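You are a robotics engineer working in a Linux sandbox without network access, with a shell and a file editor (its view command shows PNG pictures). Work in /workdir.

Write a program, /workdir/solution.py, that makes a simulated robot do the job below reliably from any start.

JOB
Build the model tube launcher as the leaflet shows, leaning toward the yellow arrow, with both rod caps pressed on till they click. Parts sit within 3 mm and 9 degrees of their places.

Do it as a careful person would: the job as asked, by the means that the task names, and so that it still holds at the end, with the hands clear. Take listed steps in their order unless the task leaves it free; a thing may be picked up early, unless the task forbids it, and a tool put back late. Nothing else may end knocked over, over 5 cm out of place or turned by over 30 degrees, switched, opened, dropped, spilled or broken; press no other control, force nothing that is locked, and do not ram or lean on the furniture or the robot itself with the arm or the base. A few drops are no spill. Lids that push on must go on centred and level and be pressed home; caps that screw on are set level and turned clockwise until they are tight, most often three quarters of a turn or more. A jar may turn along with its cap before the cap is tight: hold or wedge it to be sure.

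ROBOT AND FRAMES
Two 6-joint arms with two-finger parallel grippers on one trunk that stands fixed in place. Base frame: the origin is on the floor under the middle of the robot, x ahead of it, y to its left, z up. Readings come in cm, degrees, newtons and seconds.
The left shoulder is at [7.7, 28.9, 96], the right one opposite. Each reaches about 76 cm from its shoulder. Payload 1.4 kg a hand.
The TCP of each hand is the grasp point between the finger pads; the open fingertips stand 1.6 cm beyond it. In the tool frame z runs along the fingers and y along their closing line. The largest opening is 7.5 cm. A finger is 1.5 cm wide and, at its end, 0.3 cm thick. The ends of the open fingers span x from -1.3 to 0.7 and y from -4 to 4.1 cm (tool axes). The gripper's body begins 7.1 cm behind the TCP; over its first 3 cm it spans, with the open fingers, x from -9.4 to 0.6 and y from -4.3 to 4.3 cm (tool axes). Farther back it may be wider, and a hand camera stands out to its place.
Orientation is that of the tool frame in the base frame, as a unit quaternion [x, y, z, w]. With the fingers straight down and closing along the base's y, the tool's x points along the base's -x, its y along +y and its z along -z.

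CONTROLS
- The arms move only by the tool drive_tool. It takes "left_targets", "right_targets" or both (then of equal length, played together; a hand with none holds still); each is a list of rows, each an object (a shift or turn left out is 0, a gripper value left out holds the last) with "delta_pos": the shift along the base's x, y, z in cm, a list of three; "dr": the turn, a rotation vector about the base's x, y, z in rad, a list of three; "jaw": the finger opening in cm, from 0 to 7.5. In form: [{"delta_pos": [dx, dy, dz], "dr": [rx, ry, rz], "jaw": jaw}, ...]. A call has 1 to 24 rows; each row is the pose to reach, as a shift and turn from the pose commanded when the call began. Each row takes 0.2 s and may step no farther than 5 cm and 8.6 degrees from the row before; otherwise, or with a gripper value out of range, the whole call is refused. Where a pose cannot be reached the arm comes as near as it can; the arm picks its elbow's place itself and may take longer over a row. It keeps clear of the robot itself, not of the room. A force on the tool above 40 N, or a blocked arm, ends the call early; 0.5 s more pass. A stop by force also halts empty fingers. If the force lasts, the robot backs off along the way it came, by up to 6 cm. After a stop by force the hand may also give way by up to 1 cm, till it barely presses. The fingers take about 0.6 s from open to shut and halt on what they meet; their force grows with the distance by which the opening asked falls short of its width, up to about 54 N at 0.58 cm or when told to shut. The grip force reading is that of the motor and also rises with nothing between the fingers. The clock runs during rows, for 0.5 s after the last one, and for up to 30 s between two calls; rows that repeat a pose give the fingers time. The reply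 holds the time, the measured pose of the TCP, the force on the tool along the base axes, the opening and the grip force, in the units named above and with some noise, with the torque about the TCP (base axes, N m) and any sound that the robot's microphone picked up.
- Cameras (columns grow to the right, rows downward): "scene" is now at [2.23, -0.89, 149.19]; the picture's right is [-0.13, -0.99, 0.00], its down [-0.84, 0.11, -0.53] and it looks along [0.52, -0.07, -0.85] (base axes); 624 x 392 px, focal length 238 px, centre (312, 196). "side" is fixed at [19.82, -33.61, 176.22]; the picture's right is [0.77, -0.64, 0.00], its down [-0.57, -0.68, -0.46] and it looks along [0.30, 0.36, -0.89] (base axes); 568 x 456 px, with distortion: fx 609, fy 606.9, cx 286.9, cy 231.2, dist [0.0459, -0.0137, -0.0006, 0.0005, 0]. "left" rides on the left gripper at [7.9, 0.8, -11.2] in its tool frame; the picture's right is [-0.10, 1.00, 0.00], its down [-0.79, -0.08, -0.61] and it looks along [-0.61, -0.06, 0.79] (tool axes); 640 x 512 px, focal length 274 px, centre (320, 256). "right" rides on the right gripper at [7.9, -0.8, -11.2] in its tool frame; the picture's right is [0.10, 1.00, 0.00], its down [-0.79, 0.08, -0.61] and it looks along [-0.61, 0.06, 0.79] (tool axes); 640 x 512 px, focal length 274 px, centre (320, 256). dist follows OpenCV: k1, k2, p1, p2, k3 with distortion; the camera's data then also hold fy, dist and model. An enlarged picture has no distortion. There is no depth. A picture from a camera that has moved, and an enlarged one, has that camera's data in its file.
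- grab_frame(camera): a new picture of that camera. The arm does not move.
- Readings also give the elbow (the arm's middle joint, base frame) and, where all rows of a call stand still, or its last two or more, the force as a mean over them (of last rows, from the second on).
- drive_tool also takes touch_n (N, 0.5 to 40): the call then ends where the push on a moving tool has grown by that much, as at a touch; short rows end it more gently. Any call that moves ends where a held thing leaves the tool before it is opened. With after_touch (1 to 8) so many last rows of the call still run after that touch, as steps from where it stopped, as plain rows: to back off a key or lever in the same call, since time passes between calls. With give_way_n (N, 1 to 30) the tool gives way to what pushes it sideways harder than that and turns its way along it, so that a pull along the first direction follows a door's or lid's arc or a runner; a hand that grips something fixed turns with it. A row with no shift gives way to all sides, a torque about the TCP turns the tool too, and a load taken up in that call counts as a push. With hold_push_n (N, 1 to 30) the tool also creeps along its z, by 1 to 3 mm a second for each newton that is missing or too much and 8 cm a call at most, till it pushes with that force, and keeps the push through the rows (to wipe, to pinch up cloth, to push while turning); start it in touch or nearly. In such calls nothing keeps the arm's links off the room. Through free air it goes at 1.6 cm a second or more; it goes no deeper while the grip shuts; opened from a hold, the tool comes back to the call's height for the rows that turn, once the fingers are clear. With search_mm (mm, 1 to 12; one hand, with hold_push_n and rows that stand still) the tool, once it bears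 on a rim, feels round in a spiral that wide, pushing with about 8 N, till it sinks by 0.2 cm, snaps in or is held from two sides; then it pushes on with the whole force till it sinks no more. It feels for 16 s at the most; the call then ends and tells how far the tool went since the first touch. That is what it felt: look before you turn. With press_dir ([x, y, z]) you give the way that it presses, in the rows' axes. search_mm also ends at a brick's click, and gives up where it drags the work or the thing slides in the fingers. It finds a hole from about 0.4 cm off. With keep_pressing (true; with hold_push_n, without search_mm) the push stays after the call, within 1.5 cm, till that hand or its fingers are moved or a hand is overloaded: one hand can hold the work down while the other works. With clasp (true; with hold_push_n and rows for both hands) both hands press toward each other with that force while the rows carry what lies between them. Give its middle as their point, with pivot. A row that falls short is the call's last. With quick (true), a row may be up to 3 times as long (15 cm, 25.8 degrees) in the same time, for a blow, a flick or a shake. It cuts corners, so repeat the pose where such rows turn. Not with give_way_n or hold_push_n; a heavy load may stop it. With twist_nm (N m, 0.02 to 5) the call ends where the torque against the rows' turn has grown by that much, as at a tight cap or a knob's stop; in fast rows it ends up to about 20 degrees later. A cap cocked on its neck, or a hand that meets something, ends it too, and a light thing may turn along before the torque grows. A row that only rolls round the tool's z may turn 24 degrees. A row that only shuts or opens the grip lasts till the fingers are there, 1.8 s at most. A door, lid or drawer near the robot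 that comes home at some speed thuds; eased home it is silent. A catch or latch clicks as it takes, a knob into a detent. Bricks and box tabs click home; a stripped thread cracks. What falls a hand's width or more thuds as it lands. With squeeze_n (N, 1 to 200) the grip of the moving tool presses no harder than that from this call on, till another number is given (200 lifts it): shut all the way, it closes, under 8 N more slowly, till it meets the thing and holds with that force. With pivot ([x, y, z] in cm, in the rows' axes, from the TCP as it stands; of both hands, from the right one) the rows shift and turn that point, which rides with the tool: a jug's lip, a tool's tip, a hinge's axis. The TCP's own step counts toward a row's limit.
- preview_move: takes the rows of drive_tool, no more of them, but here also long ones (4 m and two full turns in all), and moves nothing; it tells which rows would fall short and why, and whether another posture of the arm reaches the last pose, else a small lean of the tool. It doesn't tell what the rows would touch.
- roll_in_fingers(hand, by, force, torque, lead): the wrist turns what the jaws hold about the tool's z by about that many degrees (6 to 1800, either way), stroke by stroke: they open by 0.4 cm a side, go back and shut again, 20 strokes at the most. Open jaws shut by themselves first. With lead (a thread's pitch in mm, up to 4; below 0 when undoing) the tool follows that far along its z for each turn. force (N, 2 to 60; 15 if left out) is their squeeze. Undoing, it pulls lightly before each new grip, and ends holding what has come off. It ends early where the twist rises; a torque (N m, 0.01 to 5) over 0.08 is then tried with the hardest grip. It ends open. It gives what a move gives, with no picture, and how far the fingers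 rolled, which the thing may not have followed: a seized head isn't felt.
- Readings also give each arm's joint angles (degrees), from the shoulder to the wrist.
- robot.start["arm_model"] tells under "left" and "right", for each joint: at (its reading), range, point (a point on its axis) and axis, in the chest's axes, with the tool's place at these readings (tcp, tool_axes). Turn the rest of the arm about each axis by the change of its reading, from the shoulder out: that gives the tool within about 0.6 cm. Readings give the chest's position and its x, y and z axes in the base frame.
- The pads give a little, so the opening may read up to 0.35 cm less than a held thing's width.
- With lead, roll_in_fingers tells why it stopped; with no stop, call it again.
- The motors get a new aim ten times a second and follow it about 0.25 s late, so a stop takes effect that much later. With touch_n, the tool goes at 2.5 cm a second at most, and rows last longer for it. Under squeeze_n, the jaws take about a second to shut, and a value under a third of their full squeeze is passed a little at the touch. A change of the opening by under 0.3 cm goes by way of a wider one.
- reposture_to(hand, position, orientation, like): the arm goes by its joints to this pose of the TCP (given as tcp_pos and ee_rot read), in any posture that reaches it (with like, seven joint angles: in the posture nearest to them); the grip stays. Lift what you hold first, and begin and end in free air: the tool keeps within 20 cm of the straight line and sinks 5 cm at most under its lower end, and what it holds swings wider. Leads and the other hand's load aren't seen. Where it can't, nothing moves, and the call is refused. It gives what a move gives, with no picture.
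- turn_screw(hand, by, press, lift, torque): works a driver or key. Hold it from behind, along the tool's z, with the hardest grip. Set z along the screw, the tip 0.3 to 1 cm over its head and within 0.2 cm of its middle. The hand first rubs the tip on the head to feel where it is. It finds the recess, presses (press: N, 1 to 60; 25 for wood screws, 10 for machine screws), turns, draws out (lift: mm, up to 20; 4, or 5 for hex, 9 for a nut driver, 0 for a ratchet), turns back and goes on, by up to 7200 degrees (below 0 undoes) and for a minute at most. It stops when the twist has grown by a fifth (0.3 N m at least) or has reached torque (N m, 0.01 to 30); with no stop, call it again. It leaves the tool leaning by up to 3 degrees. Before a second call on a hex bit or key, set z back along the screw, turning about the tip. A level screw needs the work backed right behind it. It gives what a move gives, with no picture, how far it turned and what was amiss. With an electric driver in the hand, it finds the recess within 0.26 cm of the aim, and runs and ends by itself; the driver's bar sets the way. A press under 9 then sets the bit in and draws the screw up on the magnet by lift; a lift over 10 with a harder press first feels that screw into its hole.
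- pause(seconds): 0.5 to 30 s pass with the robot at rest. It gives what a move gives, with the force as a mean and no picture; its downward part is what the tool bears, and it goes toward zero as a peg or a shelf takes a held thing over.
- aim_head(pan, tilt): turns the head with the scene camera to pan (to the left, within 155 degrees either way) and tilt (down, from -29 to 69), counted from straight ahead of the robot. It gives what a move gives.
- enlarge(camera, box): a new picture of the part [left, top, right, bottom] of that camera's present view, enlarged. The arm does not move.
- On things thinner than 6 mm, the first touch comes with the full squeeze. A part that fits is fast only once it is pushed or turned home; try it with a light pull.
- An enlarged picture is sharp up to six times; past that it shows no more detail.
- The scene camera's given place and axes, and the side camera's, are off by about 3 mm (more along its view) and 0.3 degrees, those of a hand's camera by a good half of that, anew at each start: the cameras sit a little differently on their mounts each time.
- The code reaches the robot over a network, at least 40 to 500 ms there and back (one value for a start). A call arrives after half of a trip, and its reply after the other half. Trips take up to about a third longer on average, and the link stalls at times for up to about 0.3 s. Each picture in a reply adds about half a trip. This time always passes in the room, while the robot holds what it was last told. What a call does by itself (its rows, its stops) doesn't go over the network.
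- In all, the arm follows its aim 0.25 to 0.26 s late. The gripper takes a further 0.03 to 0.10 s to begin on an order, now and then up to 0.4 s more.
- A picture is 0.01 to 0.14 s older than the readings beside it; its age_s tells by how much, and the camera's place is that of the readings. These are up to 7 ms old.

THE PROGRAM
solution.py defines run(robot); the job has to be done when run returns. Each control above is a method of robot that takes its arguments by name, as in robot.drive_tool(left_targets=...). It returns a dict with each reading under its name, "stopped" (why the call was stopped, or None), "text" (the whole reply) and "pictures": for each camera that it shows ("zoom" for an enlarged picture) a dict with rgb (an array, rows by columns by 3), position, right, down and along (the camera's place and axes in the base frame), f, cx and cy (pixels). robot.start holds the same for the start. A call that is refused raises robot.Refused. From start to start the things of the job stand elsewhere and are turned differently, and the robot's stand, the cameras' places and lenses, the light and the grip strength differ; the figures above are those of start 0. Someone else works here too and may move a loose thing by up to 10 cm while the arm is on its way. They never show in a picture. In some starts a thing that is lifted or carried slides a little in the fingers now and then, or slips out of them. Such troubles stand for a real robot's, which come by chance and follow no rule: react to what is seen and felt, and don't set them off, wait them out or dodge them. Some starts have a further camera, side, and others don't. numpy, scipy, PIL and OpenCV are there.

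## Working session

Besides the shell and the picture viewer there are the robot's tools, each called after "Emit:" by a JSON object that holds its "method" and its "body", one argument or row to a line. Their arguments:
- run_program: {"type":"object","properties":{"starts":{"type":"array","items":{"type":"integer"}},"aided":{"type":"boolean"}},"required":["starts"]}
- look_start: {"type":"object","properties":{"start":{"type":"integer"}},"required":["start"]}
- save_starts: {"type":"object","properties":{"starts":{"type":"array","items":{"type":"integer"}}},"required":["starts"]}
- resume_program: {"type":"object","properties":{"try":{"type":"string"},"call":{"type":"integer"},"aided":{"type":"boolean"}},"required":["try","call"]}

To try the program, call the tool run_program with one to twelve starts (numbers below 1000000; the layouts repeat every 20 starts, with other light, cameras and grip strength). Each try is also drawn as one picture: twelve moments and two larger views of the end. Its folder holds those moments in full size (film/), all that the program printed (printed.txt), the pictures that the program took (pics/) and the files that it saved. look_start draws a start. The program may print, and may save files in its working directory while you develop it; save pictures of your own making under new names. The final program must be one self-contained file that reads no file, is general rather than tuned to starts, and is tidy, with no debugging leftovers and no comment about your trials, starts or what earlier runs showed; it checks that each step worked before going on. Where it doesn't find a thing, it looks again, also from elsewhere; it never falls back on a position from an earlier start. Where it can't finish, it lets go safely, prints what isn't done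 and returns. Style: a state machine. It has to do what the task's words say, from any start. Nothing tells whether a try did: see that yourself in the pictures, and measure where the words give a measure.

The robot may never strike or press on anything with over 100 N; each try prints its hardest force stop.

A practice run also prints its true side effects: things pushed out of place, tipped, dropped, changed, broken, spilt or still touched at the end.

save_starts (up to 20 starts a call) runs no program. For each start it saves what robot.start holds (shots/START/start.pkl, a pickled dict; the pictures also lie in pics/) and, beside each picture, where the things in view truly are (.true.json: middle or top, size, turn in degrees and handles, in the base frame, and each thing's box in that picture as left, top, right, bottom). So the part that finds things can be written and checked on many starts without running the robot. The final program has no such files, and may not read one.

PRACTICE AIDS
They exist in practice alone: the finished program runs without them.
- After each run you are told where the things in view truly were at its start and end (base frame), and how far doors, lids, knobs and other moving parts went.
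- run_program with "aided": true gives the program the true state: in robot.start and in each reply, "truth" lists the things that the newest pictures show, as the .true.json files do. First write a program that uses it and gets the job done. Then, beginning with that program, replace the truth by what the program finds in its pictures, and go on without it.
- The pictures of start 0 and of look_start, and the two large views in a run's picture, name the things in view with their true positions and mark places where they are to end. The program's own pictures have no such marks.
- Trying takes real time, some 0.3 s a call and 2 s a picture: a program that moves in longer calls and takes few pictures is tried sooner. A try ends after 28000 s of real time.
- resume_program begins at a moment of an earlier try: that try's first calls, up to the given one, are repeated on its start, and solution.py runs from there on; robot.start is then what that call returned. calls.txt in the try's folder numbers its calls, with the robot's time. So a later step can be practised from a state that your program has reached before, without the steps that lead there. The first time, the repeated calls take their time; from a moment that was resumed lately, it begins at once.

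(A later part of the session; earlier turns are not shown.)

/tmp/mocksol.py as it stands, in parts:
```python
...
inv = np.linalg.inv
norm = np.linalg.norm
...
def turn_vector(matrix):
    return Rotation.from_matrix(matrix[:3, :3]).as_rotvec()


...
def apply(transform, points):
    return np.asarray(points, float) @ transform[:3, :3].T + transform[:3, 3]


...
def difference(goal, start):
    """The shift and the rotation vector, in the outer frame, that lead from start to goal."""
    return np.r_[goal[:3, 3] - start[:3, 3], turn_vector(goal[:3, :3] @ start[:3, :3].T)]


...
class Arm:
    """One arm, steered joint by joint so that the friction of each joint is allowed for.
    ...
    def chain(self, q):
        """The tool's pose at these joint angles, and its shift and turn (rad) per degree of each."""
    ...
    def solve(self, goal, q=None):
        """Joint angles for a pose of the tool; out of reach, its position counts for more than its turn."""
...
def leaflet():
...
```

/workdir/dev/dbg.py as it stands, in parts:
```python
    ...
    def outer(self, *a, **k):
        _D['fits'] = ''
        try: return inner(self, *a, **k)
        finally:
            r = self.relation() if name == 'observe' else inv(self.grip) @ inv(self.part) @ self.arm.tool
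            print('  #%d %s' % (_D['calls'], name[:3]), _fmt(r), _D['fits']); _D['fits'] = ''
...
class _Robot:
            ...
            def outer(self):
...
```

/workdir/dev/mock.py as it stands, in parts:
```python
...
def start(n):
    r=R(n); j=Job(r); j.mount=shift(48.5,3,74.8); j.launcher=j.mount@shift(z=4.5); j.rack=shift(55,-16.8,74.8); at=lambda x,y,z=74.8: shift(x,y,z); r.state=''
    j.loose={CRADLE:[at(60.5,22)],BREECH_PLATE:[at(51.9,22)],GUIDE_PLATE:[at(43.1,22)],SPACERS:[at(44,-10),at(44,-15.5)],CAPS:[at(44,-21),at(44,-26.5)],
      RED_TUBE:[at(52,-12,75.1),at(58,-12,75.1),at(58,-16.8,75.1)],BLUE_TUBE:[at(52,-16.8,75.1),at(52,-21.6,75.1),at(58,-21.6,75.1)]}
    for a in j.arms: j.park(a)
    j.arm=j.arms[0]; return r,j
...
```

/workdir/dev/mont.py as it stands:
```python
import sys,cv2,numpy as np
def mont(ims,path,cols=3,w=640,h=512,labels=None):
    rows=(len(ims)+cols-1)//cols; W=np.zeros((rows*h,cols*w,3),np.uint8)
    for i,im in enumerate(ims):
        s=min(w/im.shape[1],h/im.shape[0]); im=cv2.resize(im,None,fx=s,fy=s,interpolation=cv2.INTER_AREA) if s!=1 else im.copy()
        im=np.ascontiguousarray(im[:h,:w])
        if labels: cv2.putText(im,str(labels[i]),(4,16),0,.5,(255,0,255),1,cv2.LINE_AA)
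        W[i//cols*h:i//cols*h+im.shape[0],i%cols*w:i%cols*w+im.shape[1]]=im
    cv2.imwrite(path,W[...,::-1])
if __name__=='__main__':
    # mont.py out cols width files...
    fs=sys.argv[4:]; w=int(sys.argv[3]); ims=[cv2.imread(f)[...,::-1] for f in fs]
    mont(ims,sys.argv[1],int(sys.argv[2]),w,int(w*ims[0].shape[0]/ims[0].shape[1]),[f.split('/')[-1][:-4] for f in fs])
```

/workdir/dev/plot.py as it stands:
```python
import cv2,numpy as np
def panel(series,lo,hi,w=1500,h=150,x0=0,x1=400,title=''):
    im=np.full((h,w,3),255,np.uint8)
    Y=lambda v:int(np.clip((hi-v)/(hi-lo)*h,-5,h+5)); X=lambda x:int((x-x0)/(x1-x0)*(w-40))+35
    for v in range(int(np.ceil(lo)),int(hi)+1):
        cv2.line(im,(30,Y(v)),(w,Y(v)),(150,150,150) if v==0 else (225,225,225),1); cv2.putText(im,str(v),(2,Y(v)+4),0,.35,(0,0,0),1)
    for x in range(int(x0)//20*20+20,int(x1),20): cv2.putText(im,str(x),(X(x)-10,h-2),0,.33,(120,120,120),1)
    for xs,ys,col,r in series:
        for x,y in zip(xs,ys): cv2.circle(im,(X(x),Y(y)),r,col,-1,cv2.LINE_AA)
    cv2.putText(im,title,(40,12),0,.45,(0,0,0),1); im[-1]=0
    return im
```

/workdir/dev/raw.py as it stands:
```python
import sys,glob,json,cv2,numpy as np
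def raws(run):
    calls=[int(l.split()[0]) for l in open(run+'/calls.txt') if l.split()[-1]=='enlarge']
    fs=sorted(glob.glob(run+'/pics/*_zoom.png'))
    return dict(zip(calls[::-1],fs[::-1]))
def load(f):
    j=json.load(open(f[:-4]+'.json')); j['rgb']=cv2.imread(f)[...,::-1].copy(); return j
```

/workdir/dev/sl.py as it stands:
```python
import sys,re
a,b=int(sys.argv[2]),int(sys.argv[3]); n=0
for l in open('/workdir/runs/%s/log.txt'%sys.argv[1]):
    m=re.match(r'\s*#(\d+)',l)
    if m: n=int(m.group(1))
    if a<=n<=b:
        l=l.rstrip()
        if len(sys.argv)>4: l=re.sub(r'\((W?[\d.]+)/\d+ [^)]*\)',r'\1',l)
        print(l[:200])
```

```bash
cd /workdir; python3 dev/sl.py 017_start15 140 400 s | grep -v ' see '| cut -c1-110; python3 dev/sl.py 017_start16 140 234 s | grep -v ' see '| cut -c1-110
```

```text
  #140 check  0.67 h0.90 0.99
#140 choose rod cap t=249
#149 carry open 1.48
  #151 obs -1.1 3.6 40.2 r -0.6 1.0 0.2  0.87 0.71 h0.94
  #153 obs 1.9 2.1 17.3 r 0.6 -0.3 0.2  0.88 0.73 h0.91
  #155 obs 0.3 -1.0 15.5 r -0.4 -0.1 0.2  0.88 0.74 h0.93
  #157 obs -0.5 -0.6 8.3 r -0.3 0.1 0.2  0.81 0.73 h0.95
  #159 obs -0.1 -0.3 1.5 r 0 0.4 -0.5  0.90 0.76 h0.91
#159 press
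  #160 heard 'snap'
  #160 push [ 1.92 -4.72 -8.61] felt [-2.16, 4.06, 9.97]
  #161 obs 0.5 -0.3 0.1 r -0.2 0.2 -0.5  0.88 0.75 h0.92
  #162 push [ 0.00  0.00  0.00] felt [-0.77, 0.46, 1.37]
  #165 check  0.69 h0.88 0.89
#165 choose rod cap t=293
#173 carry open 1.48
  #176 obs 2.5 1.5 38.4 r 0.5 0.7 0.6  0.91 0.66 h0.95
  #178 obs 0.1 -1.1 15.2 r 0.1 0.3 0.0  0.94 0.70 h0.92
  #180 obs 0.6 -0.7 7.3 r -0.1 -0.2 -0.1  0.84 0.70 h0.95
  #182 obs 0.4 0.5 3.0 r 0 -0.5 -1.0  0.91 0.69 h1.00
#182 press
  #183 heard 'snap'
  #183 push [ 1.76  4.71 -8.65] felt [-0.04, -3.86, 9.86]
  #184 obs 0.2 0.2 1.0 r -0.6 0.6 -0.2  0.88 0.69 h0.98
  #185 push [ 0.00  0.00  0.00] felt [-1.22, -0.54, 2.61]
  #188 check  0.68 h0.98 0.92
#188 choose red tube t=331
#195 carry open 1.18
  #198 obs -4.0 0 69.8 r -0.2 1.0 0  0.85 0.72 h0.99
  #200 obs 0.2 1.3 49.8 r 0.4 0.3 0.1  0.85 0.69 h0.98
  #202 obs 1.9 -0.7 42.6 r -0.2 -2.0 0.4  0.83 0.79 h0.96
  #204 obs 1.5 -0.1 16.1 r -0.4 1.0 -0.8  0.79 0.57 h0.86
  #206 obs 0.5 0.5 7.2 r 0.4 0.4 -0.1  0.75 0.62 h0.94
  #208 obs 0.7 -0.8 0.5 r 0 -0.1 0.1  0.76 0.62 h0.95
  #211 check  0.66 h0.99 0.58
#211 choose blue tube t=366
#218 carry open 1.16
  #221 obs -1.8 0.1 72.4 r 0.3 1.8 0.4  0.83 0.65 h0.98
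  #223 obs -0.9 0.3 50.5 r 0.2 0.1 -0.1  0.82 0.59 h0.96
  #225 obs -1.3 -0.5 40.1 r -0.1 0.8 0.1  0.78 0.58 h0.96
  #227 obs -0.7 -0.5 15.7 r 0.1 -0.5 0.1  0.76 0.50 h0.94
  #229 obs -1.1 -0.8 6.0 r -0.5 -0.1 -0.4  0.71 0.55 h0.95
  #231 obs 0.2 -0.8 1.1 r -0.4 -0.7 -0.1  0.74 0.55 h0.94
  #234 check  0.58 h0.94 0.64
#234 choose red tube t=404
#241 carry open 1.20
  #244 obs -2.8 0.3 71.5 r 0.0 1.4 -0.3  0.81 0.59 h0.98
  #246 obs 0 -0.2 49.3 r -0.1 0.1 0.3  0.82 0.55 h0.95
  #248 obs 1.0 1.2 42.3 r 0.5 -0.6 0.1  0.82 0.52 h0.94
  #250 obs 2.7 2.4 15.6 r 2.1 0.6 0.4  0.81 0.45 h0.80
  #252 obs 3.7 0.6 17.2 r -0.6 -1.0 0.2  0.78 0.52 h0.77
  #254 obs 0.6 0 14.2 r -0.6 0.2 0.5  0.82 0.52 h0.81
  #256 obs 1.2 1.1 7.7 r 0.3 -0.3 0.1  0.79 0.48 h0.85
  #258 obs 1.4 1.4 1.4 r 0.2 -0.1 -0.1  0.72 0.50 h0.89
  #261 check  0.50 h0.93 0.88
#261 choose blue tube t=448
#268 carry open 1.16
  #271 obs -1.1 -0.4 71.7 r -0.1 -0.1 0.1  0.81 0.62 h0.96
  #273 obs 0 -0.8 49.0 r -0.1 0.1 -0.1  0.84 0.62 h0.89
  #275 obs -1.3 -0.6 41.5 r -0.2 1.0 -0.2  0.77 0.61 h0.90
  #277 obs 1.1 0.4 17.3 r -0.1 -0.4 -0.2  0.84 0.60 h0.93
  #279 obs 0.1 0 6.1 r 0.0 0.3 0.1  0.79 0.57 h0.93
  #281 obs -0.6 -0.7 1.3 r 0.3 0.2 0.7  0.90 0.56 h0.96
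  #284 check  0.60 h0.89 0.78
#284 choose red tube t=488
#292 carry open 1.17
  #295 obs -1.2 0.2 72.3 r 0.3 0.5 0.3  0.80 0.57 h0.92
  #297 obs 0.6 -1.0 49.2 r 0.1 0.1 0.1  0.85 0.59 h0.87
  #299 obs -1.2 0.3 42.0 r 0 0.7 0.1  0.76 0.58 h0.89
  #301 obs -0.4 0.8 17.0 r 0.0 0.1 0.3  0.76 0.54 h0.93
  #303 obs -0.4 1.1 6.6 r 0.0 0.4 0.5  0.84 0.52 h0.91
  #305 obs -1.1 0.4 1.0 r -0.1 0.2 0  0.88 0.53 h0.91
  #308 check  0.58 h0.88 0.72
#308 choose blue tube t=530
#316 carry open 1.16
  #319 obs -1.4 1.8 73.7 r 0.6 0.3 0.4  0.83 0.54 h0.89
  #321 obs -0.5 -1.9 49.3 r -0.3 0.3 0.0  0.81 0.53 h0.87
  #323 obs -0.4 -1.2 49.7 r -0.3 0.0 0  0.83 0.52 h0.87
  #325 obs -0.2 0.7 41.4 r 0.2 0.3 0  0.73 0.51 h0.90
  #327 obs 1.0 0.5 15.2 r 0.6 -0.2 0.6  0.69 0.47 h0.77
  #329 obs 1.0 1.5 7.5 r 0.7 0.6 0.2  0.82 0.48 h0.71
  #331 obs 0.1 0.6 -0.4 r -0.1 0.3 -0.4  0.90 0.44 h0.75
  #334 check  0.52 h0.82 0.70
#334 choose  t=575
#334 review
  #337 review  W0.58 0.91 twist -1.0
#337 square
twist -0.91
twist -0.19
  #349 square  0.51 h0.84 0.50 h0.88 0.56 h0.93 0.92 0.57 h0.91 0.91
#349 review
  #352 review  W0.54 0.90 twist 0.7
Done. The cradle is 0.7 degrees off the arrow.
left offset [ 1.32 -1.67  2.44 -3.87  0.27  0.16] eye [  7.82   0.73 -11.47] fr [ 0.30 -0.73 -0.32 -0.23  0.13
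right offset [-1.03 -1.58  2.63 -1.86 -0.21  4.98] eye [  7.96  -0.63 -11.35] fr [ 0.11 -0.83 -0.36 -0.25 -0.0
#141 carry open 5.52
  #143 obs -1.3 0.6 46.3 r 0 0.1 -0.7  0.97 0.76 h0.88
  #145 obs -1.0 -0.5 26.4 r -0.2 0.3 -0.6  0.96 0.79 h0.93
  #147 obs -0.5 0.6 16.9 r 0.5 0.3 0.0  0.97 0.82 h0.90
  #149 obs 0.2 0.1 0.0 r -0.1 -0.2 0  0.97 0.77 h0.84
  #152 check  0.80 h0.80 0.99
#152 choose rod cap t=267
#162 carry open 1.49
  #165 obs 0 -0.4 39.6 r -0.6 0.8 0.7  0.91 0.70 h0.97
  #167 obs -1.3 0.5 13.6 r 0.1 0.2 0.3  0.91 0.70 h0.89
  #169 obs -0.3 0.2 7.1 r 0.1 -0.2 0.0  0.91 0.73 h0.96
  #171 obs -0.1 -0.1 3.2 r 0.4 0.1 0.4  0.88 0.72 h0.94
#171 press
  #172 heard 'snap'
  #172 push [ 1.82 -4.73 -8.62] felt [-1.41, 5.76, 9.69]
  #173 obs -0.3 0 0.5 r 0.0 0.0 -0.3  0.88 0.69 h0.98
  #174 push [ 0.00  0.00  0.00] felt [-0.64, 0.89, 1.99]
  #177 check  0.71 h0.98 0.90
#177 choose rod cap t=313
#185 carry open 1.49
  #188 obs 3.4 0.7 38.9 r 0.3 0.6 0.7  0.91 0.63 h0.96
  #190 obs 1.0 1.8 16.6 r 0 0.1 0.2  0.92 0.67 h0.93
  #192 obs -0.3 0.2 16.3 r -0.1 0.2 0.1  0.92 0.68 h0.96
  #194 obs -0.7 0 7.8 r -0.3 0.1 -0.5  0.89 0.71 h0.98
  #196 obs -0.9 0.3 3.2 r -0.5 0.1 -1.6  0.91 0.73 h0.97
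#196 press
  #197 push [ 1.85  4.77 -8.59] felt [-1.51, -3.29, 9.03]
  #198 obs -1.5 1.0 3.0 r -1.0 0.4 -2.1  0.91 0.71 h1.00
  #199 heard 'snap'
  #199 push [  2.51   6.84 -11.96] felt [-1.64, -5.47, 13.18]
  #200 obs -1.2 0.3 2.0 r -0.6 0.4 -1.4  0.89 0.71 h1.00
  #201 push [ 0.00  0.00  0.00] felt [-0.28, -0.58, 3.85]
  #204 check  0.70 h0.98 0.93
#204 choose red tube t=356
#212 carry open 1.15
  #215 obs -1.6 0.9 72.4 r -0.1 -0.3 -0.1  0.90 0.70 h0.97
  #217 obs 1.7 0.7 50.3 r 0 -0.2 -0.2  0.87 0.68 h0.93
  #219 obs 0.3 0.4 50.1 r -0.1 0.4 -0.1  0.86 0.63 h0.81
  #221 obs -2.5 -1.1 43.5 r -0.1 0.6 0.3  0.93 0.69 h0.96
  #223 obs -3.2 -0.3 18.4 r -0.2 2.1 0.7  0.77 0.64 h0.93
  #225 obs -2.4 -0.2 12.7 r 0 0.6 0.2  0.84 0.65 h0.88
  #227 obs -2.6 0 12.2 r -0.2 0.5 0.1  0.78 0.65 h0.84
  #229 obs -3.7 -0.5 7.2 r 0.4 0.7 1.4  0.72 0.66 h0.88
  #231 obs -4.0 0 0.7 r 0.6 0.8 1.0  0.84 0.61 h0.89
  #234 check  0.56 h0.90 0.75
Trouble: the red tube does not sit in its place
#234 recover red tube t=400 open 2.06
#234 survey
   loose {'red tube': [[57.7, -17.1, 74.9, 0], [57.7, -12.3, 74.9, 0]], 'blue tube': [[51.7, -21.9, 74.9, 0], 
```

```bash
cd /workdir; python3 dev/sl.py 017_start16 219 234; python3 dev/mont.py pics/m0.png 3 640 runs/017_start16/f219.jpg runs/017_start16/f223.jpg runs/017_start16/f231.jpg runs/017_start16/f234.jpg runs/017_start14/f282.jpg runs/017_start14/f285.jpg
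```

```text
  #219 obs 0.3 0.4 50.1 r -0.1 0.4 -0.1  (0.86/115 -1.2 -0.1 0 r -0.1 0.6 0.0) (0.63/345 -0.2 0.2 0.3 r 0.1 0.1 0.1) h0.81
  #221 obs -2.5 -1.1 43.5 r -0.1 0.6 0.3  (0.93/115 -2.3 -0.2 -0.2 r -0.1 1.5 0) (0.69/388 -1.5 -0.4 -0.4 r 0 1.1 -0.3) h0.96
  #223 obs -3.2 -0.3 18.4 r -0.2 2.1 0.7  (0.77/75 -1.0 -0.1 0 r 0 0.6 0.0) (0.64/441 0.2 0.5 0.9 r 0.2 -0.9 -0.4) h0.93
  #225 obs -2.4 -0.2 12.7 r 0 0.6 0.2  (0.84/76 -0.1 0 0.1 r 0.1 -0.1 0.0) (0.65/476 -2.5 1.2 -0.1 r -0.2 0.8 0.1) h0.88
  #227 obs -2.6 0 12.2 r -0.2 0.5 0.1  (0.78/69 0 0 0.1 r 0.0 -0.1 0) (0.65/483 -0.1 0.1 0.4 r 0.1 -0.1 0.3) h0.84
  #229 obs -3.7 -0.5 7.2 r 0.4 0.7 1.4  (0.72/60 -0.1 -0.1 0.1 r -0.1 0 0) (0.66/500 0.6 -0.6 -0.1 r -0.3 -0.5 -1.4) h0.88
  #231 obs -4.0 0 0.7 r 0.6 0.8 1.0  (0.84/63 -1.1 -0.2 -0.1 r -0.1 0.7 0.0) (0.61/475 0.5 0.7 0 r -0.5 0.2 -0.5) h0.89
  #234 check  (0.56/333 1.6 0 0.2 r 0.6 -0.9 -0.4) h0.90 (0.75/85 0.3 0.3 -2.8 r -0.5 0.8 0.0)
Trouble: the red tube does not sit in its place
#234 recover red tube t=400 open 2.06
#234 survey
   loose {'red tube': [[57.7, -17.1, 74.9, 0], [57.7, -12.3, 74.9, 0]], 'blue tube': [[51.7, -21.9, 74.9, 0], [51.7, -17.1, 74.9, 0], [57.7, -21.9, 74.9, 0]]}
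```

View /workdir/pics/m0.png

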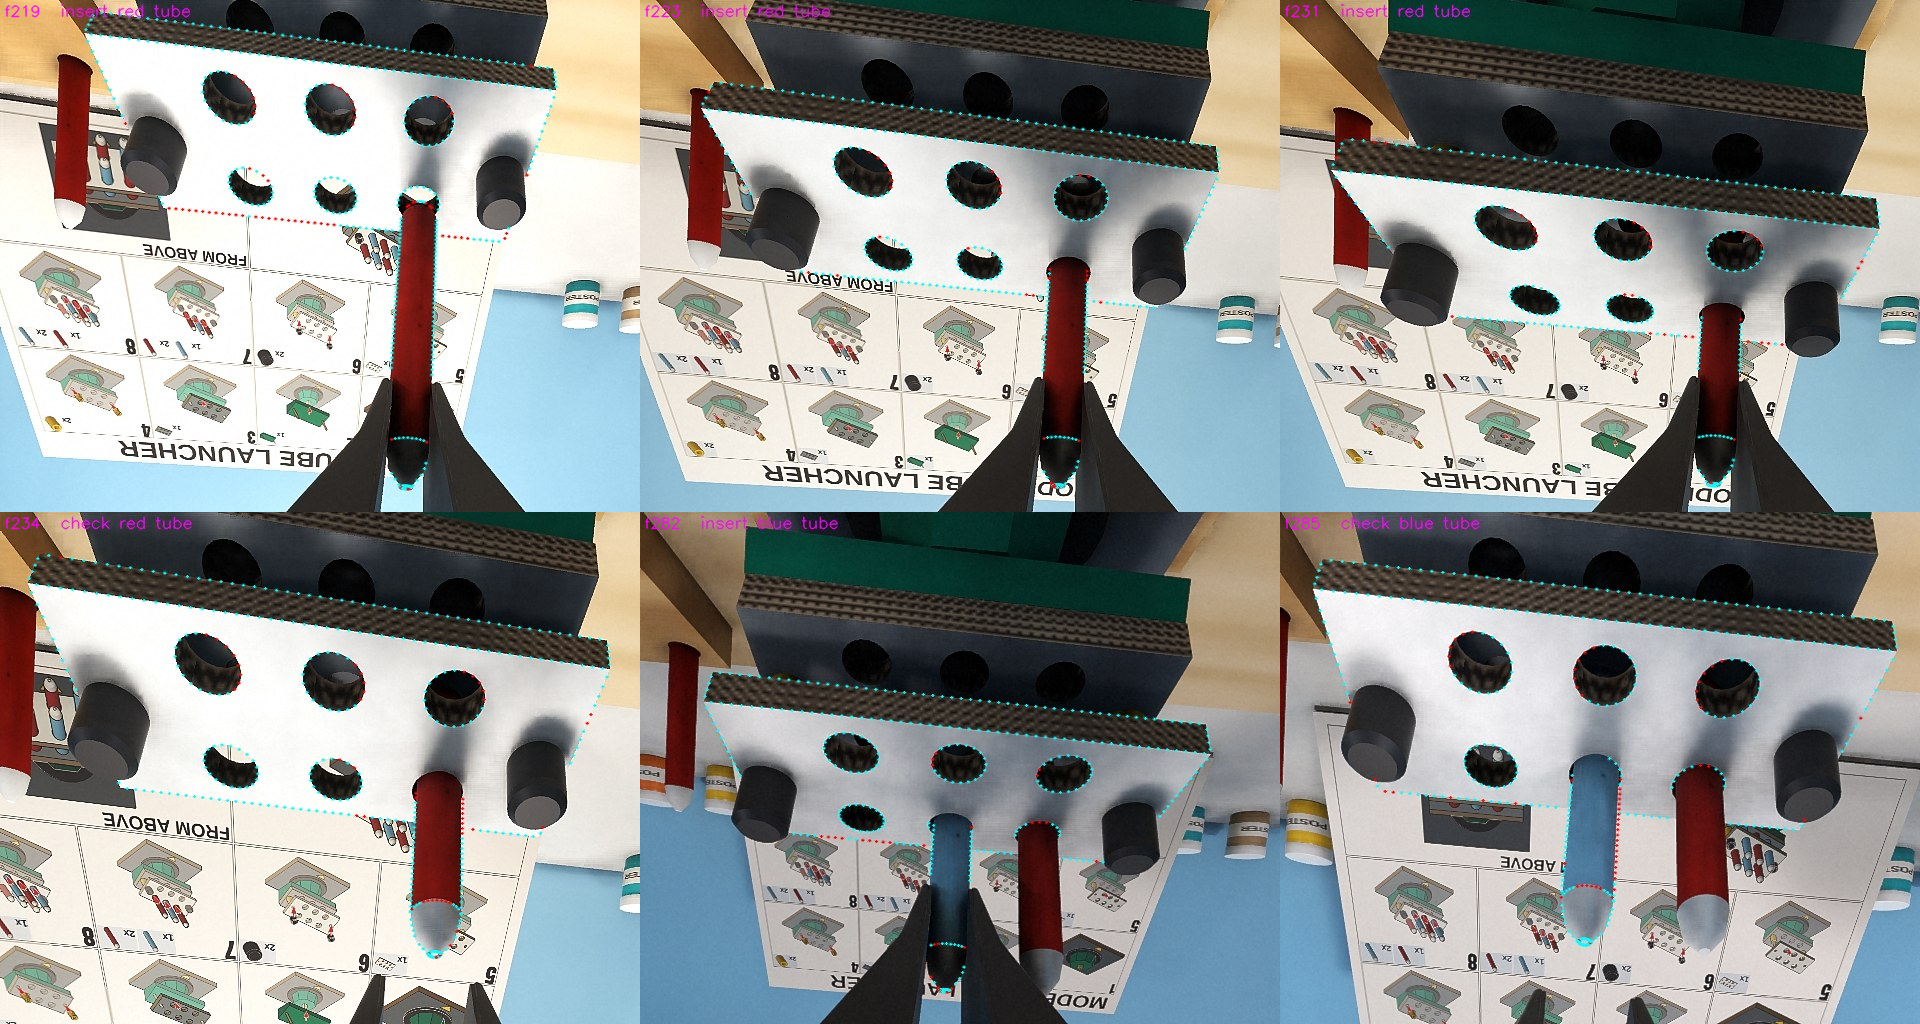

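```bash
cd /workdir/dev; cat > fr2.py <<'E'
from lib import *
from plot import panel
import types
st=pickle.load(open('/workdir/shots/0/start.pkl','rb')); A={s:Arm(types.SimpleNamespace(start=st),s) for s in('left','right')}
D=[]
for run,last in (('017_start14',164),('017_start15',352),('017_start16',234),('016_start1',451),('017_start13',18)):
    L=pickle.load(open(f'/workdir/runs/{run}/log.pkl','rb'))
    for s in A:
        l=[x for x in L if x['side']==s and x['call']<=last]
        for p,x in zip(l,l[1:]):
            state=x['state'].split()[0]; dm=x['motor']-p['motor']
            tool,rates=A[s].chain(x['motor']); lever=np.degrees(rates[2]+np.cross(rates[3:].T,tool[:3,:3]@(0,0,-12))[:,2])
            single=(x['rows']<=9 and x['rows']>3 and state in('approach','close','release','insert')) or (state in('survey','choose','review','calibrate','find_mount') and abs(x['r'][s+'_tcp_pos'][1])>43)
            contact=state=='insert' and x['rows']<6
            if single: D.append((run+s[0],x['order']-x['motor'],dm,lever,contact,x['r'][s+'_opening']))
g=np.array([d[0] for d in D]);y=np.array([d[1] for d in D]);dm=np.array([d[2] for d in D]);lv=np.array([d[3] for d in D]);ct=np.array([d[4] for d in D])
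G=sorted(set(g)); P=[]
for j in range(6):
    k=(abs(dm[:,j])>.4)&~ct; w=np.sign(dm[k,j]); l=lv[k,j]; l0=np.median(abs(l))
    oh=np.array([g[k]==a for a in G],float).T
    for name,extra in(('plain',[]),('load',[l-np.median(l),w*(abs(l)-l0)])):
        X_=np.column_stack([oh,oh*w[:,None],w]+extra); wt=np.ones(k.sum()); reg=np.diag([.5]*len(G)+[2]*len(G)+[1e-6]*(1+len(extra)))
        for _ in range(10):
            b=np.linalg.solve(X_.T@(X_*wt[:,None])+reg*.1,X_.T@(wt*y[k,j])); r=y[k,j]-X_@b; wt=1/(1+(r/.3)**2)
        print(j+1,name,'n',k.sum(),'mad %.2f p90 %.2f'%(1.48*np.median(abs(r)),np.percentile(abs(r),90)),'l0 %.0f (%.0f..%.0f)'%(l0,l.min(),l.max()),np.round(b[2*len(G):]*[1,10,10][:1+len(extra)],3),*(('c',b[:len(G)],'sd band %.2f'%b[len(G):2*len(G)].std()) if extra else ()))
    P.append(panel([(l[w>0],(y[k,j]-oh@b[:len(G)])[w>0],(0,0,255),2),(l[w<0],(y[k,j]-oh@b[:len(G)])[w<0],(255,0,0),2)],-3,3,w=600,h=200,x0=l.min()-1,x1=l.max()+1,title='j%d'%(j+1)))
cv2.imwrite('/workdir/pics/m0.png',np.vstack([np.hstack(P[:3]),np.hstack(P[3:])]))
E
python3 fr2.py
```

```text
1 plain n 163 mad 0.07 p90 0.14 l0 0 (0..0) [0.36]
1 load n 163 mad 0.07 p90 0.14 l0 0 (0..0) [0.36 0.   0.  ] c [ 0.01 -0.12  0.05  0.01 -0.01 -0.01  0.1  -0.05  0.  ] sd band 0.03
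2 plain n 301 mad 0.19 p90 0.44 l0 40 (-52..-22) [1.65]
2 load n 301 mad 0.15 p90 0.28 l0 40 (-52..-22) [1.71 0.09 0.36] c [-0.49  1.44  1.36 -0.36 -0.27 -0.36 -0.34 -0.3  -0.49] sd band 0.19
3 plain n 238 mad 0.27 p90 0.57 l0 27 (-31..-18) [0.91]
3 load n 238 mad 0.28 p90 0.54 l0 27 (-31..-18) [ 0.93 -0.08  0.08] c [-0.13 -1.69 -1.6  -0.05 -0.23 -0.13 -0.14 -0.21  0.04] sd band 0.24
4 plain n 308 mad 0.29 p90 0.65 l0 3 (-7..4) [1.27]
4 load n 308 mad 0.31 p90 0.61 l0 3 (-7..4) [ 1.31 -0.64  0.45] c [-0.08 -0.11 -0.49 -0.28  0.16 -0.21 -0.16 -0.27 -0.21] sd band 0.11
5 plain n 153 mad 0.20 p90 1.76 l0 1 (-1..3) [0.86]
5 load n 153 mad 0.22 p90 0.50 l0 1 (-1..3) [ 1.24  3.63 -4.59] c [ 0.25  0.    0.86 -0.82  0.32 -0.83  0.16 -0.76  0.26] sd band 0.51
6 plain n 173 mad 0.16 p90 0.27 l0 0 (-2..0) [0.78]
6 load n 173 mad 0.16 p90 0.27 l0 0 (-2..0) [ 0.78 -0.2  -0.03] c [ 0.08  0.01 -0.12 -0.04  0.11 -0.01  0.17 -0.1   0.06] sd band 0.07
```

View /workdir/pics/m0.png

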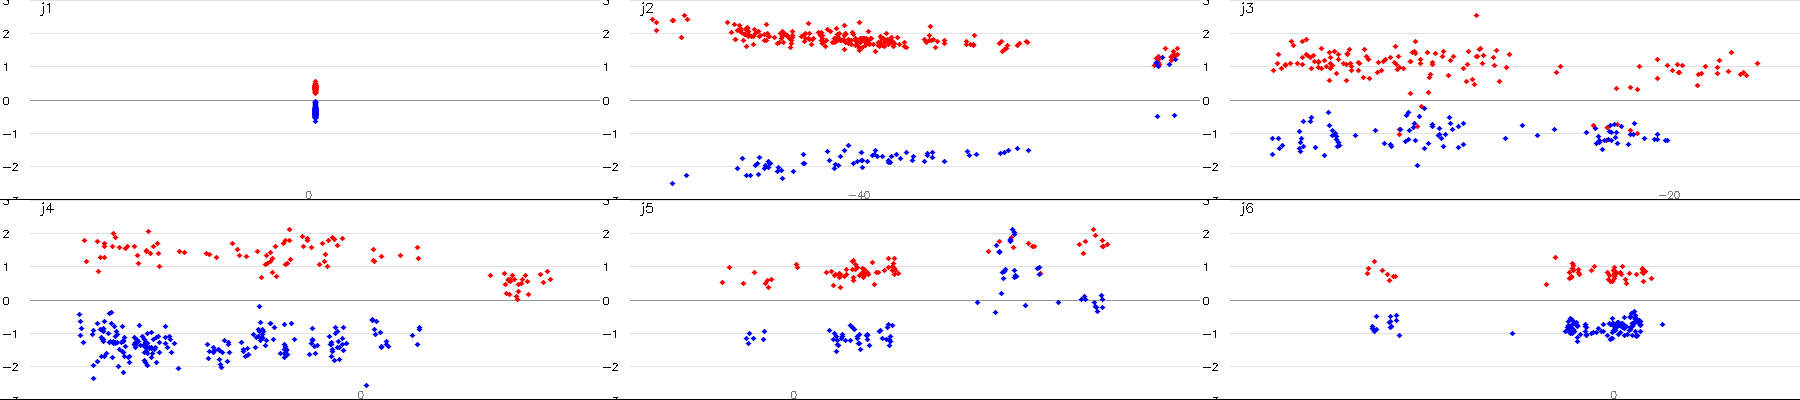

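```bash
cd /workdir/dev; cat > fr3.py <<'E'
from lib import *
import types
st=pickle.load(open('/workdir/shots/0/start.pkl','rb')); A={s:Arm(types.SimpleNamespace(start=st),s) for s in('left','right')}
S=[]
for run,last in (('017_start14',164),('017_start15',352),('017_start16',234),('016_start1',451)):
    L=pickle.load(open(f'/workdir/runs/{run}/log.pkl','rb'))
    for s in A:
        l=[x for x in L if x['side']==s and x['call']<=last]; D=[]
        for p,x in zip(l,l[1:]):
            state=x['state'].split()[0]; dm=x['motor']-p['motor']
            tool,rates=A[s].chain(x['motor']); lever=abs(np.degrees(rates[2]+np.cross(rates[3:].T,tool[:3,:3]@(0,0,-12))[:,2])[1])
            single=(x['rows']<=9 and x['rows']>3 and state in('approach','close','release','insert'))
            D.append((single,x['order']-x['motor'],dm,lever,state))
        if len(D)>20: S.append(D)
B=np.array([.36,1.8,1.0,1.3,1.0,.78]);C=np.array([0,-.35,-.2,-.2,0,0]);SC=np.array([0.07,0.17,0.28,0.3,0.2,0.17])
def ev(q0,q1,qb,clip,load=.85,states=('approach','close','release','insert')):
    R=[[] for _ in range(6)]
    for D in S:
        x=np.column_stack([C,B]); P=np.array([np.diag([.6*b,.12*b])**2 for b in B])
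        for n,(single,y,dm,lever,state) in enumerate(D):
            tr=abs(dm).max()
            for j in range(6):
                P[j]+=np.diag([(q0*SC[j])**2+(q1*SC[j])**2*tr,(qb*SC[j])**2])
                if not single or abs(dm[j])<.3: continue
                h=np.array([1,np.sign(dm[j])*((1-load+load*lever/40) if j==1 else 1)]); r=y[j]-h@x[j]; s2=h@P[j]@h+SC[j]**2
                if n>8: R[j].append(r)
                if state in states:
                    K=P[j]@h/s2; x[j]+=K*np.clip(r,-clip*s2**.5,clip*s2**.5); P[j]-=np.outer(K,h@P[j])
    return np.array([np.mean(np.minimum(abs(np.array(r)),1)) for r in R])
np.set_printoptions(precision=3)
for a in [(0,0,0,2),(.1,0,0,2),(.3,0,0,2),(.6,0,0,2),(0,.05,0,2),(0,.1,0,2),(0,.2,0,2),(.1,.1,.1,2),(.1,.1,.1,1),(.1,.1,.1,9),(.1,.1,.1,2,0),(.1,.1,.1,2,1.1),(.1,.1,.1,2,.85,('approach','close','release'))]: print(a,ev(*a))
E
python3 fr3.py
```

```text
(0, 0, 0, 2) [0.067 0.139 0.276 0.27  0.137 0.137]
(0.1, 0, 0, 2) [0.067 0.14  0.278 0.272 0.14  0.137]
(0.3, 0, 0, 2) [0.07  0.144 0.286 0.277 0.15  0.143]
(0.6, 0, 0, 2) [0.074 0.151 0.305 0.286 0.162 0.153]
(0, 0.05, 0, 2) [0.067 0.14  0.28  0.273 0.142 0.139]
(0, 0.1, 0, 2) [0.07  0.144 0.285 0.277 0.151 0.143]
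(0, 0.2, 0, 2) [0.074 0.151 0.299 0.283 0.161 0.152]
(0.1, 0.1, 0.1, 2) [0.071 0.145 0.283 0.276 0.151 0.146]
(0.1, 0.1, 0.1, 1) [0.069 0.144 0.279 0.275 0.151 0.146]
(0.1, 0.1, 0.1, 9) [0.071 0.145 0.294 0.277 0.151 0.146]
(0.1, 0.1, 0.1, 2, 0) [0.071 0.181 0.283 0.276 0.151 0.146]
(0.1, 0.1, 0.1, 2, 1.1) [0.071 0.161 0.283 0.276 0.151 0.146]
(0.1, 0.1, 0.1, 2, 0.85, ('approach', 'close', 'release')) [0.079 0.16  0.326 0.308 0.168 0.168]
```

```bash
cd /workdir/dev; cat > pr.py <<'E'
from lib import *
import types
st=pickle.load(open('/workdir/shots/0/start.pkl','rb')); A={s:Arm(types.SimpleNamespace(start=st),s) for s in('left','right')}
for run in sys.argv[1:]:
    L=pickle.load(open(f'/workdir/runs/{run}/log.pkl','rb'))
    for p,x in zip(L,L[1:]):
        if x['state'].startswith('press'):
            a=A[x['side']]; d=difference(a.chain(x['order'])[0],a.chain(x['motor'])[0]); mv=difference(a.chain(x['motor'])[0],a.chain(p['motor'])[0]); r=x['r']
            if np.linalg.norm(r.get('right_mean force',r['right_ft_force']))>5: print(run,x['call'],x['rows'],'lag %.2f cm %.1f deg'%(norm(d[:3]),np.degrees(norm(d[3:]))),'moved',mv[:3],'%.1f'%np.degrees(norm(mv[3:])),r.get('right_mean force'),r.get('heard'),(r['stopped'] or '')[:20])
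E
python3 pr.py 017_start14 017_start15 017_start16 014_start1; ls ../runs; python3 -c "
import pickle;print(pickle.load(open('../runs/017_start14/events.pkl','rb'))[0][1][680:])"; sed -n 163,167p ../runs/017_start14/calls.txt; sed -n 223,226p ../runs/017_start14/calls.txt
```

```text
017_start14 165 7 lag 0.35 cm 0.4 deg moved [ 0.16 -0.21 -0.06] 0.5 [-1.03, 4.85, 8.99] None stopped in row 7 (ri
017_start14 199 7 lag 8.44 cm 16.4 deg moved [-0.07 -0.38 -0.52] 1.5 [-2.88, 2.54, 9.35] snap 
017_start14 224 7 lag 4.70 cm 8.4 deg moved [-0.35  0.41 -0.27] 0.9 [-2.15, -4.39, 10.06] None 
017_start14 226 7 lag 6.69 cm 12.2 deg moved [-0.02  0.08 -0.15] 0.2 [-2.15, -6.75, 14.15] snap 
017_start15 160 7 lag 10.00 cm 19.4 deg moved [-0.02 -0.38 -0.42] 1.1 [-2.16, 4.06, 9.97] snap 
017_start15 183 7 lag 5.99 cm 10.2 deg moved [-0.44  0.37 -0.46] 1.0 [-0.04, -3.86, 9.86] snap 
017_start16 172 7 lag 9.72 cm 18.8 deg moved [-0.15 -0.42 -0.68] 1.4 [-1.41, 5.76, 9.69] snap 
017_start16 197 7 lag 5.71 cm 9.6 deg moved [-0.32  0.48 -0.26] 0.9 [-1.51, -3.29, 9.03] None 
017_start16 199 7 lag 7.61 cm 13.2 deg moved [-0.07  0.15 -0.14] 0.5 [-1.64, -5.47, 13.18] snap 
002_start0
003_start1
003_start10
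003_start11
003_start12
003_start2
003_start3
003_start4
003_start5
003_start6
003_start7
003_start8
003_start9
004_start0
005_start0
006_start1
007_start2
008_start2
009_start3
010_start0
010_start1
010_start2
011_start0
011_start3
011_start5
011_start8
012_start0
013_start0
014_start1
015_start1
016_start1
017_start13
017_start14
017_start15
017_start16
about the tool's z of: [80.0, -160.0]
chest position: [0.0, -0.01, 96.02]
chest axes: [[1.0, 0.0, 0.0001], [0.0, 1.0, 0.0], [-0.0001, 0.0, 1.0]]
head pan, tilt: [0.0, 52.1]
stops so far: 1
stopped in row 7 (right hand): the arm was blocked; the commanded pose is now the measured one
163 346.6 s drive_tool
164 347.0 s enlarge
165 350.4 s drive_tool
166 353.1 s drive_tool
167 355.3 s drive_tool
223 447.5 s enlarge
224 450.3 s drive_tool
225 450.6 s enlarge
226 453.4 s drive_toolTraceback (most recent call last):
  File "/workdir/dev/pr.py", line 8, in <module>
    a=A[x['side']]; d=difference(a.chain(x['order'])[0],a.chain(x['motor'])[0]); mv=difference(a.chain(x['motor'])[0],a.chain(p['motor'])[0]); r=x['r']
                                                                ~^^^^^^^^^
KeyError: 'motor'
```

```bash
cd /workdir/dev; cat > tb.py <<'E'
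from lib import *
np.set_printoptions(precision=1)
steps=leaflet()
for run in('017_start14','017_start15','017_start16','016_start1'):
    F=pickle.load(open(f'/workdir/runs/{run}/fits.pkl','rb'))
    for b in range(7,13):
        calls=sorted({f['call'] for f in F if f['built']==b and f['state'].split()[0] in('carry','insert')})[:9]
        obs=[]
        for c in calls:
            f=[x for x in F if x['call']==c]
            seat=f[-1]['seen']@inv(steps[4].seat)@steps[b].seat
            obs.append((f[0]['seen'],seat,(inv(seat)@f[0]['seen'])[2,3]))
            if obs[-1][2]<.2: break
        if not obs: continue
        free=[o for o in obs if o[2]>4.75]; ins=[o for o in obs if o[2]<4.4]
        out=[]
        for h,_,_ in free:
            out.append([-10*apply(inv(h)@s,(0,0,4.2))[0] for _,s,z in ins])
        print(run[4:],b,'z',[round(o[2],1) for o in ins],*[np.array(o) for o in out],'tilt',np.array([np.degrees(turn_vector(inv(free[0][0])@o[0]))[1] for o in obs[1:]]))
E
python3 tb.py | sed 's/np.float64//g; s/[()]//g'
```

```text
start14 7 z [4.2, 1.6, 0.9, 0.7, 0.7, 0.8, 0.3] [ 1.   1.6  0.9  0.9 -0.   0.8  1.7] [ 0.7  1.3  0.6  0.6 -0.3  0.5  1.4] tilt [-0.1  2.   2.4  2.4  2.8  4.   3.   3.6]
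start14 8 z [3.9, 1.2, 0.7, 0.1] [-0.7  0.9  1.2  0.7] [-0.8  0.7  1.   0.4] tilt [-0.3  1.7  2.1  2.3  2.8]
start15 7 z [4.3, 1.6, 0.7, 0.1] [1.2 1.4 0.5 0.4] [1.  1.3 0.4 0.3] tilt [ 0.3 -0.2 -0.2  0.1  0.2]
start15 8 z [4.0, 1.6, 0.6, 0.1] [-0.3  0.  -0.1  0.3] [-0.8 -0.4 -0.5 -0. ] tilt [0.2 0.5 0.6 0.6 0.2]
start15 9 z [4.2, 1.6, 1.7, 1.4, 0.8, 0.1] [0.3 2.4 2.7 0.1 0.4 0.8] [0.4 2.5 2.8 0.2 0.5 0.9] tilt [ 0.1 -0.3 -0.4 -0.3 -0.4 -0.5 -0.3]
start15 10 z [4.1, 1.7, 0.6, 0.1] [-0.2  0.9  0.6  0.1] [-0.2  0.9  0.7  0.2] tilt [ 0.   0.8 -0.1  0.5  0.8]
start15 11 z [4.2, 1.7, 0.7, 0.1] [-0.6 -0.3  0.1 -0.5] [-0.7 -0.3  0.1 -0.5] tilt [0.2 0.5 0.1 0.6 0.9]
start15 12 z [4.1, 1.5, 0.7, -0.0] [0.6 1.1 2.1 1.2] [0.6 1.1 2.  1.1] [0.5 1.  1.9 1. ] tilt [-0.1 -0.1  0.4 -0.2  0.5  0.8]
start16 7 z [4.4, 1.8, 1.3, 1.2, 0.7, 0.1] [1.3 1.3 1.5 1.3 0.2 0.4] [ 1.1  1.   1.2  0.9 -0.1  0.1] [-0.2  0.1  0.3  0.1 -0.9 -0.7] tilt [-0.1  0.6  2.1  2.7  2.6  2.5  2.4  3.2]
start1 7 z [4.1, 1.8, 1.5, 0.7, 0.1] [-0.1  1.2  1.   0.7  0.8] [-0.3  1.1  0.9  0.6  0.7] tilt [0.1 0.3 0.2 0.4 0.6 0.9]
start1 8 z [4.4, 1.9, 1.5, 1.5, 0.8, 0.1] [ 1.1 -0.4  0.4 -0.5 -0.3 -0.2] [ 0.9 -0.4  0.4 -0.5 -0.2 -0.1] tilt [ 0.4 -0.8 -0.5 -0.9 -0.8 -0.7 -0.2]
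start1 9 z [4.2, 1.6, 0.7, 0.2] [0.7 1.2 2.1 2. ] [0.4 0.9 1.7 1.6] tilt [-0.1 -0.8 -0.6 -0.7 -1.1]
start1 10 z [4.2, 1.7, 0.6, 0.1] [-0.4 -0.1  0.  -0.9] [-0.2  0.2  0.4 -0.5] tilt [ 0.3  0.   0.5  0.1 -0. ]
start1 11 z [4.2, 1.9, 1.5, 0.7, 0.1] [0.4 1.5 0.8 1.  0.8] [0.2 1.3 0.7 0.9 0.7] tilt [ 0.1  0.6 -0.  -0.1  0.   0.6]
start1 12 z [4.3, 1.9, 1.5, 0.7, 0.1] [ 0.  -0.9 -0.1 -0.8 -0.4] [ 0.3 -0.5  0.2 -0.5  0. ] tilt [ 0.2 -0.8  0.5  0.6 -0.  -0.7]
```

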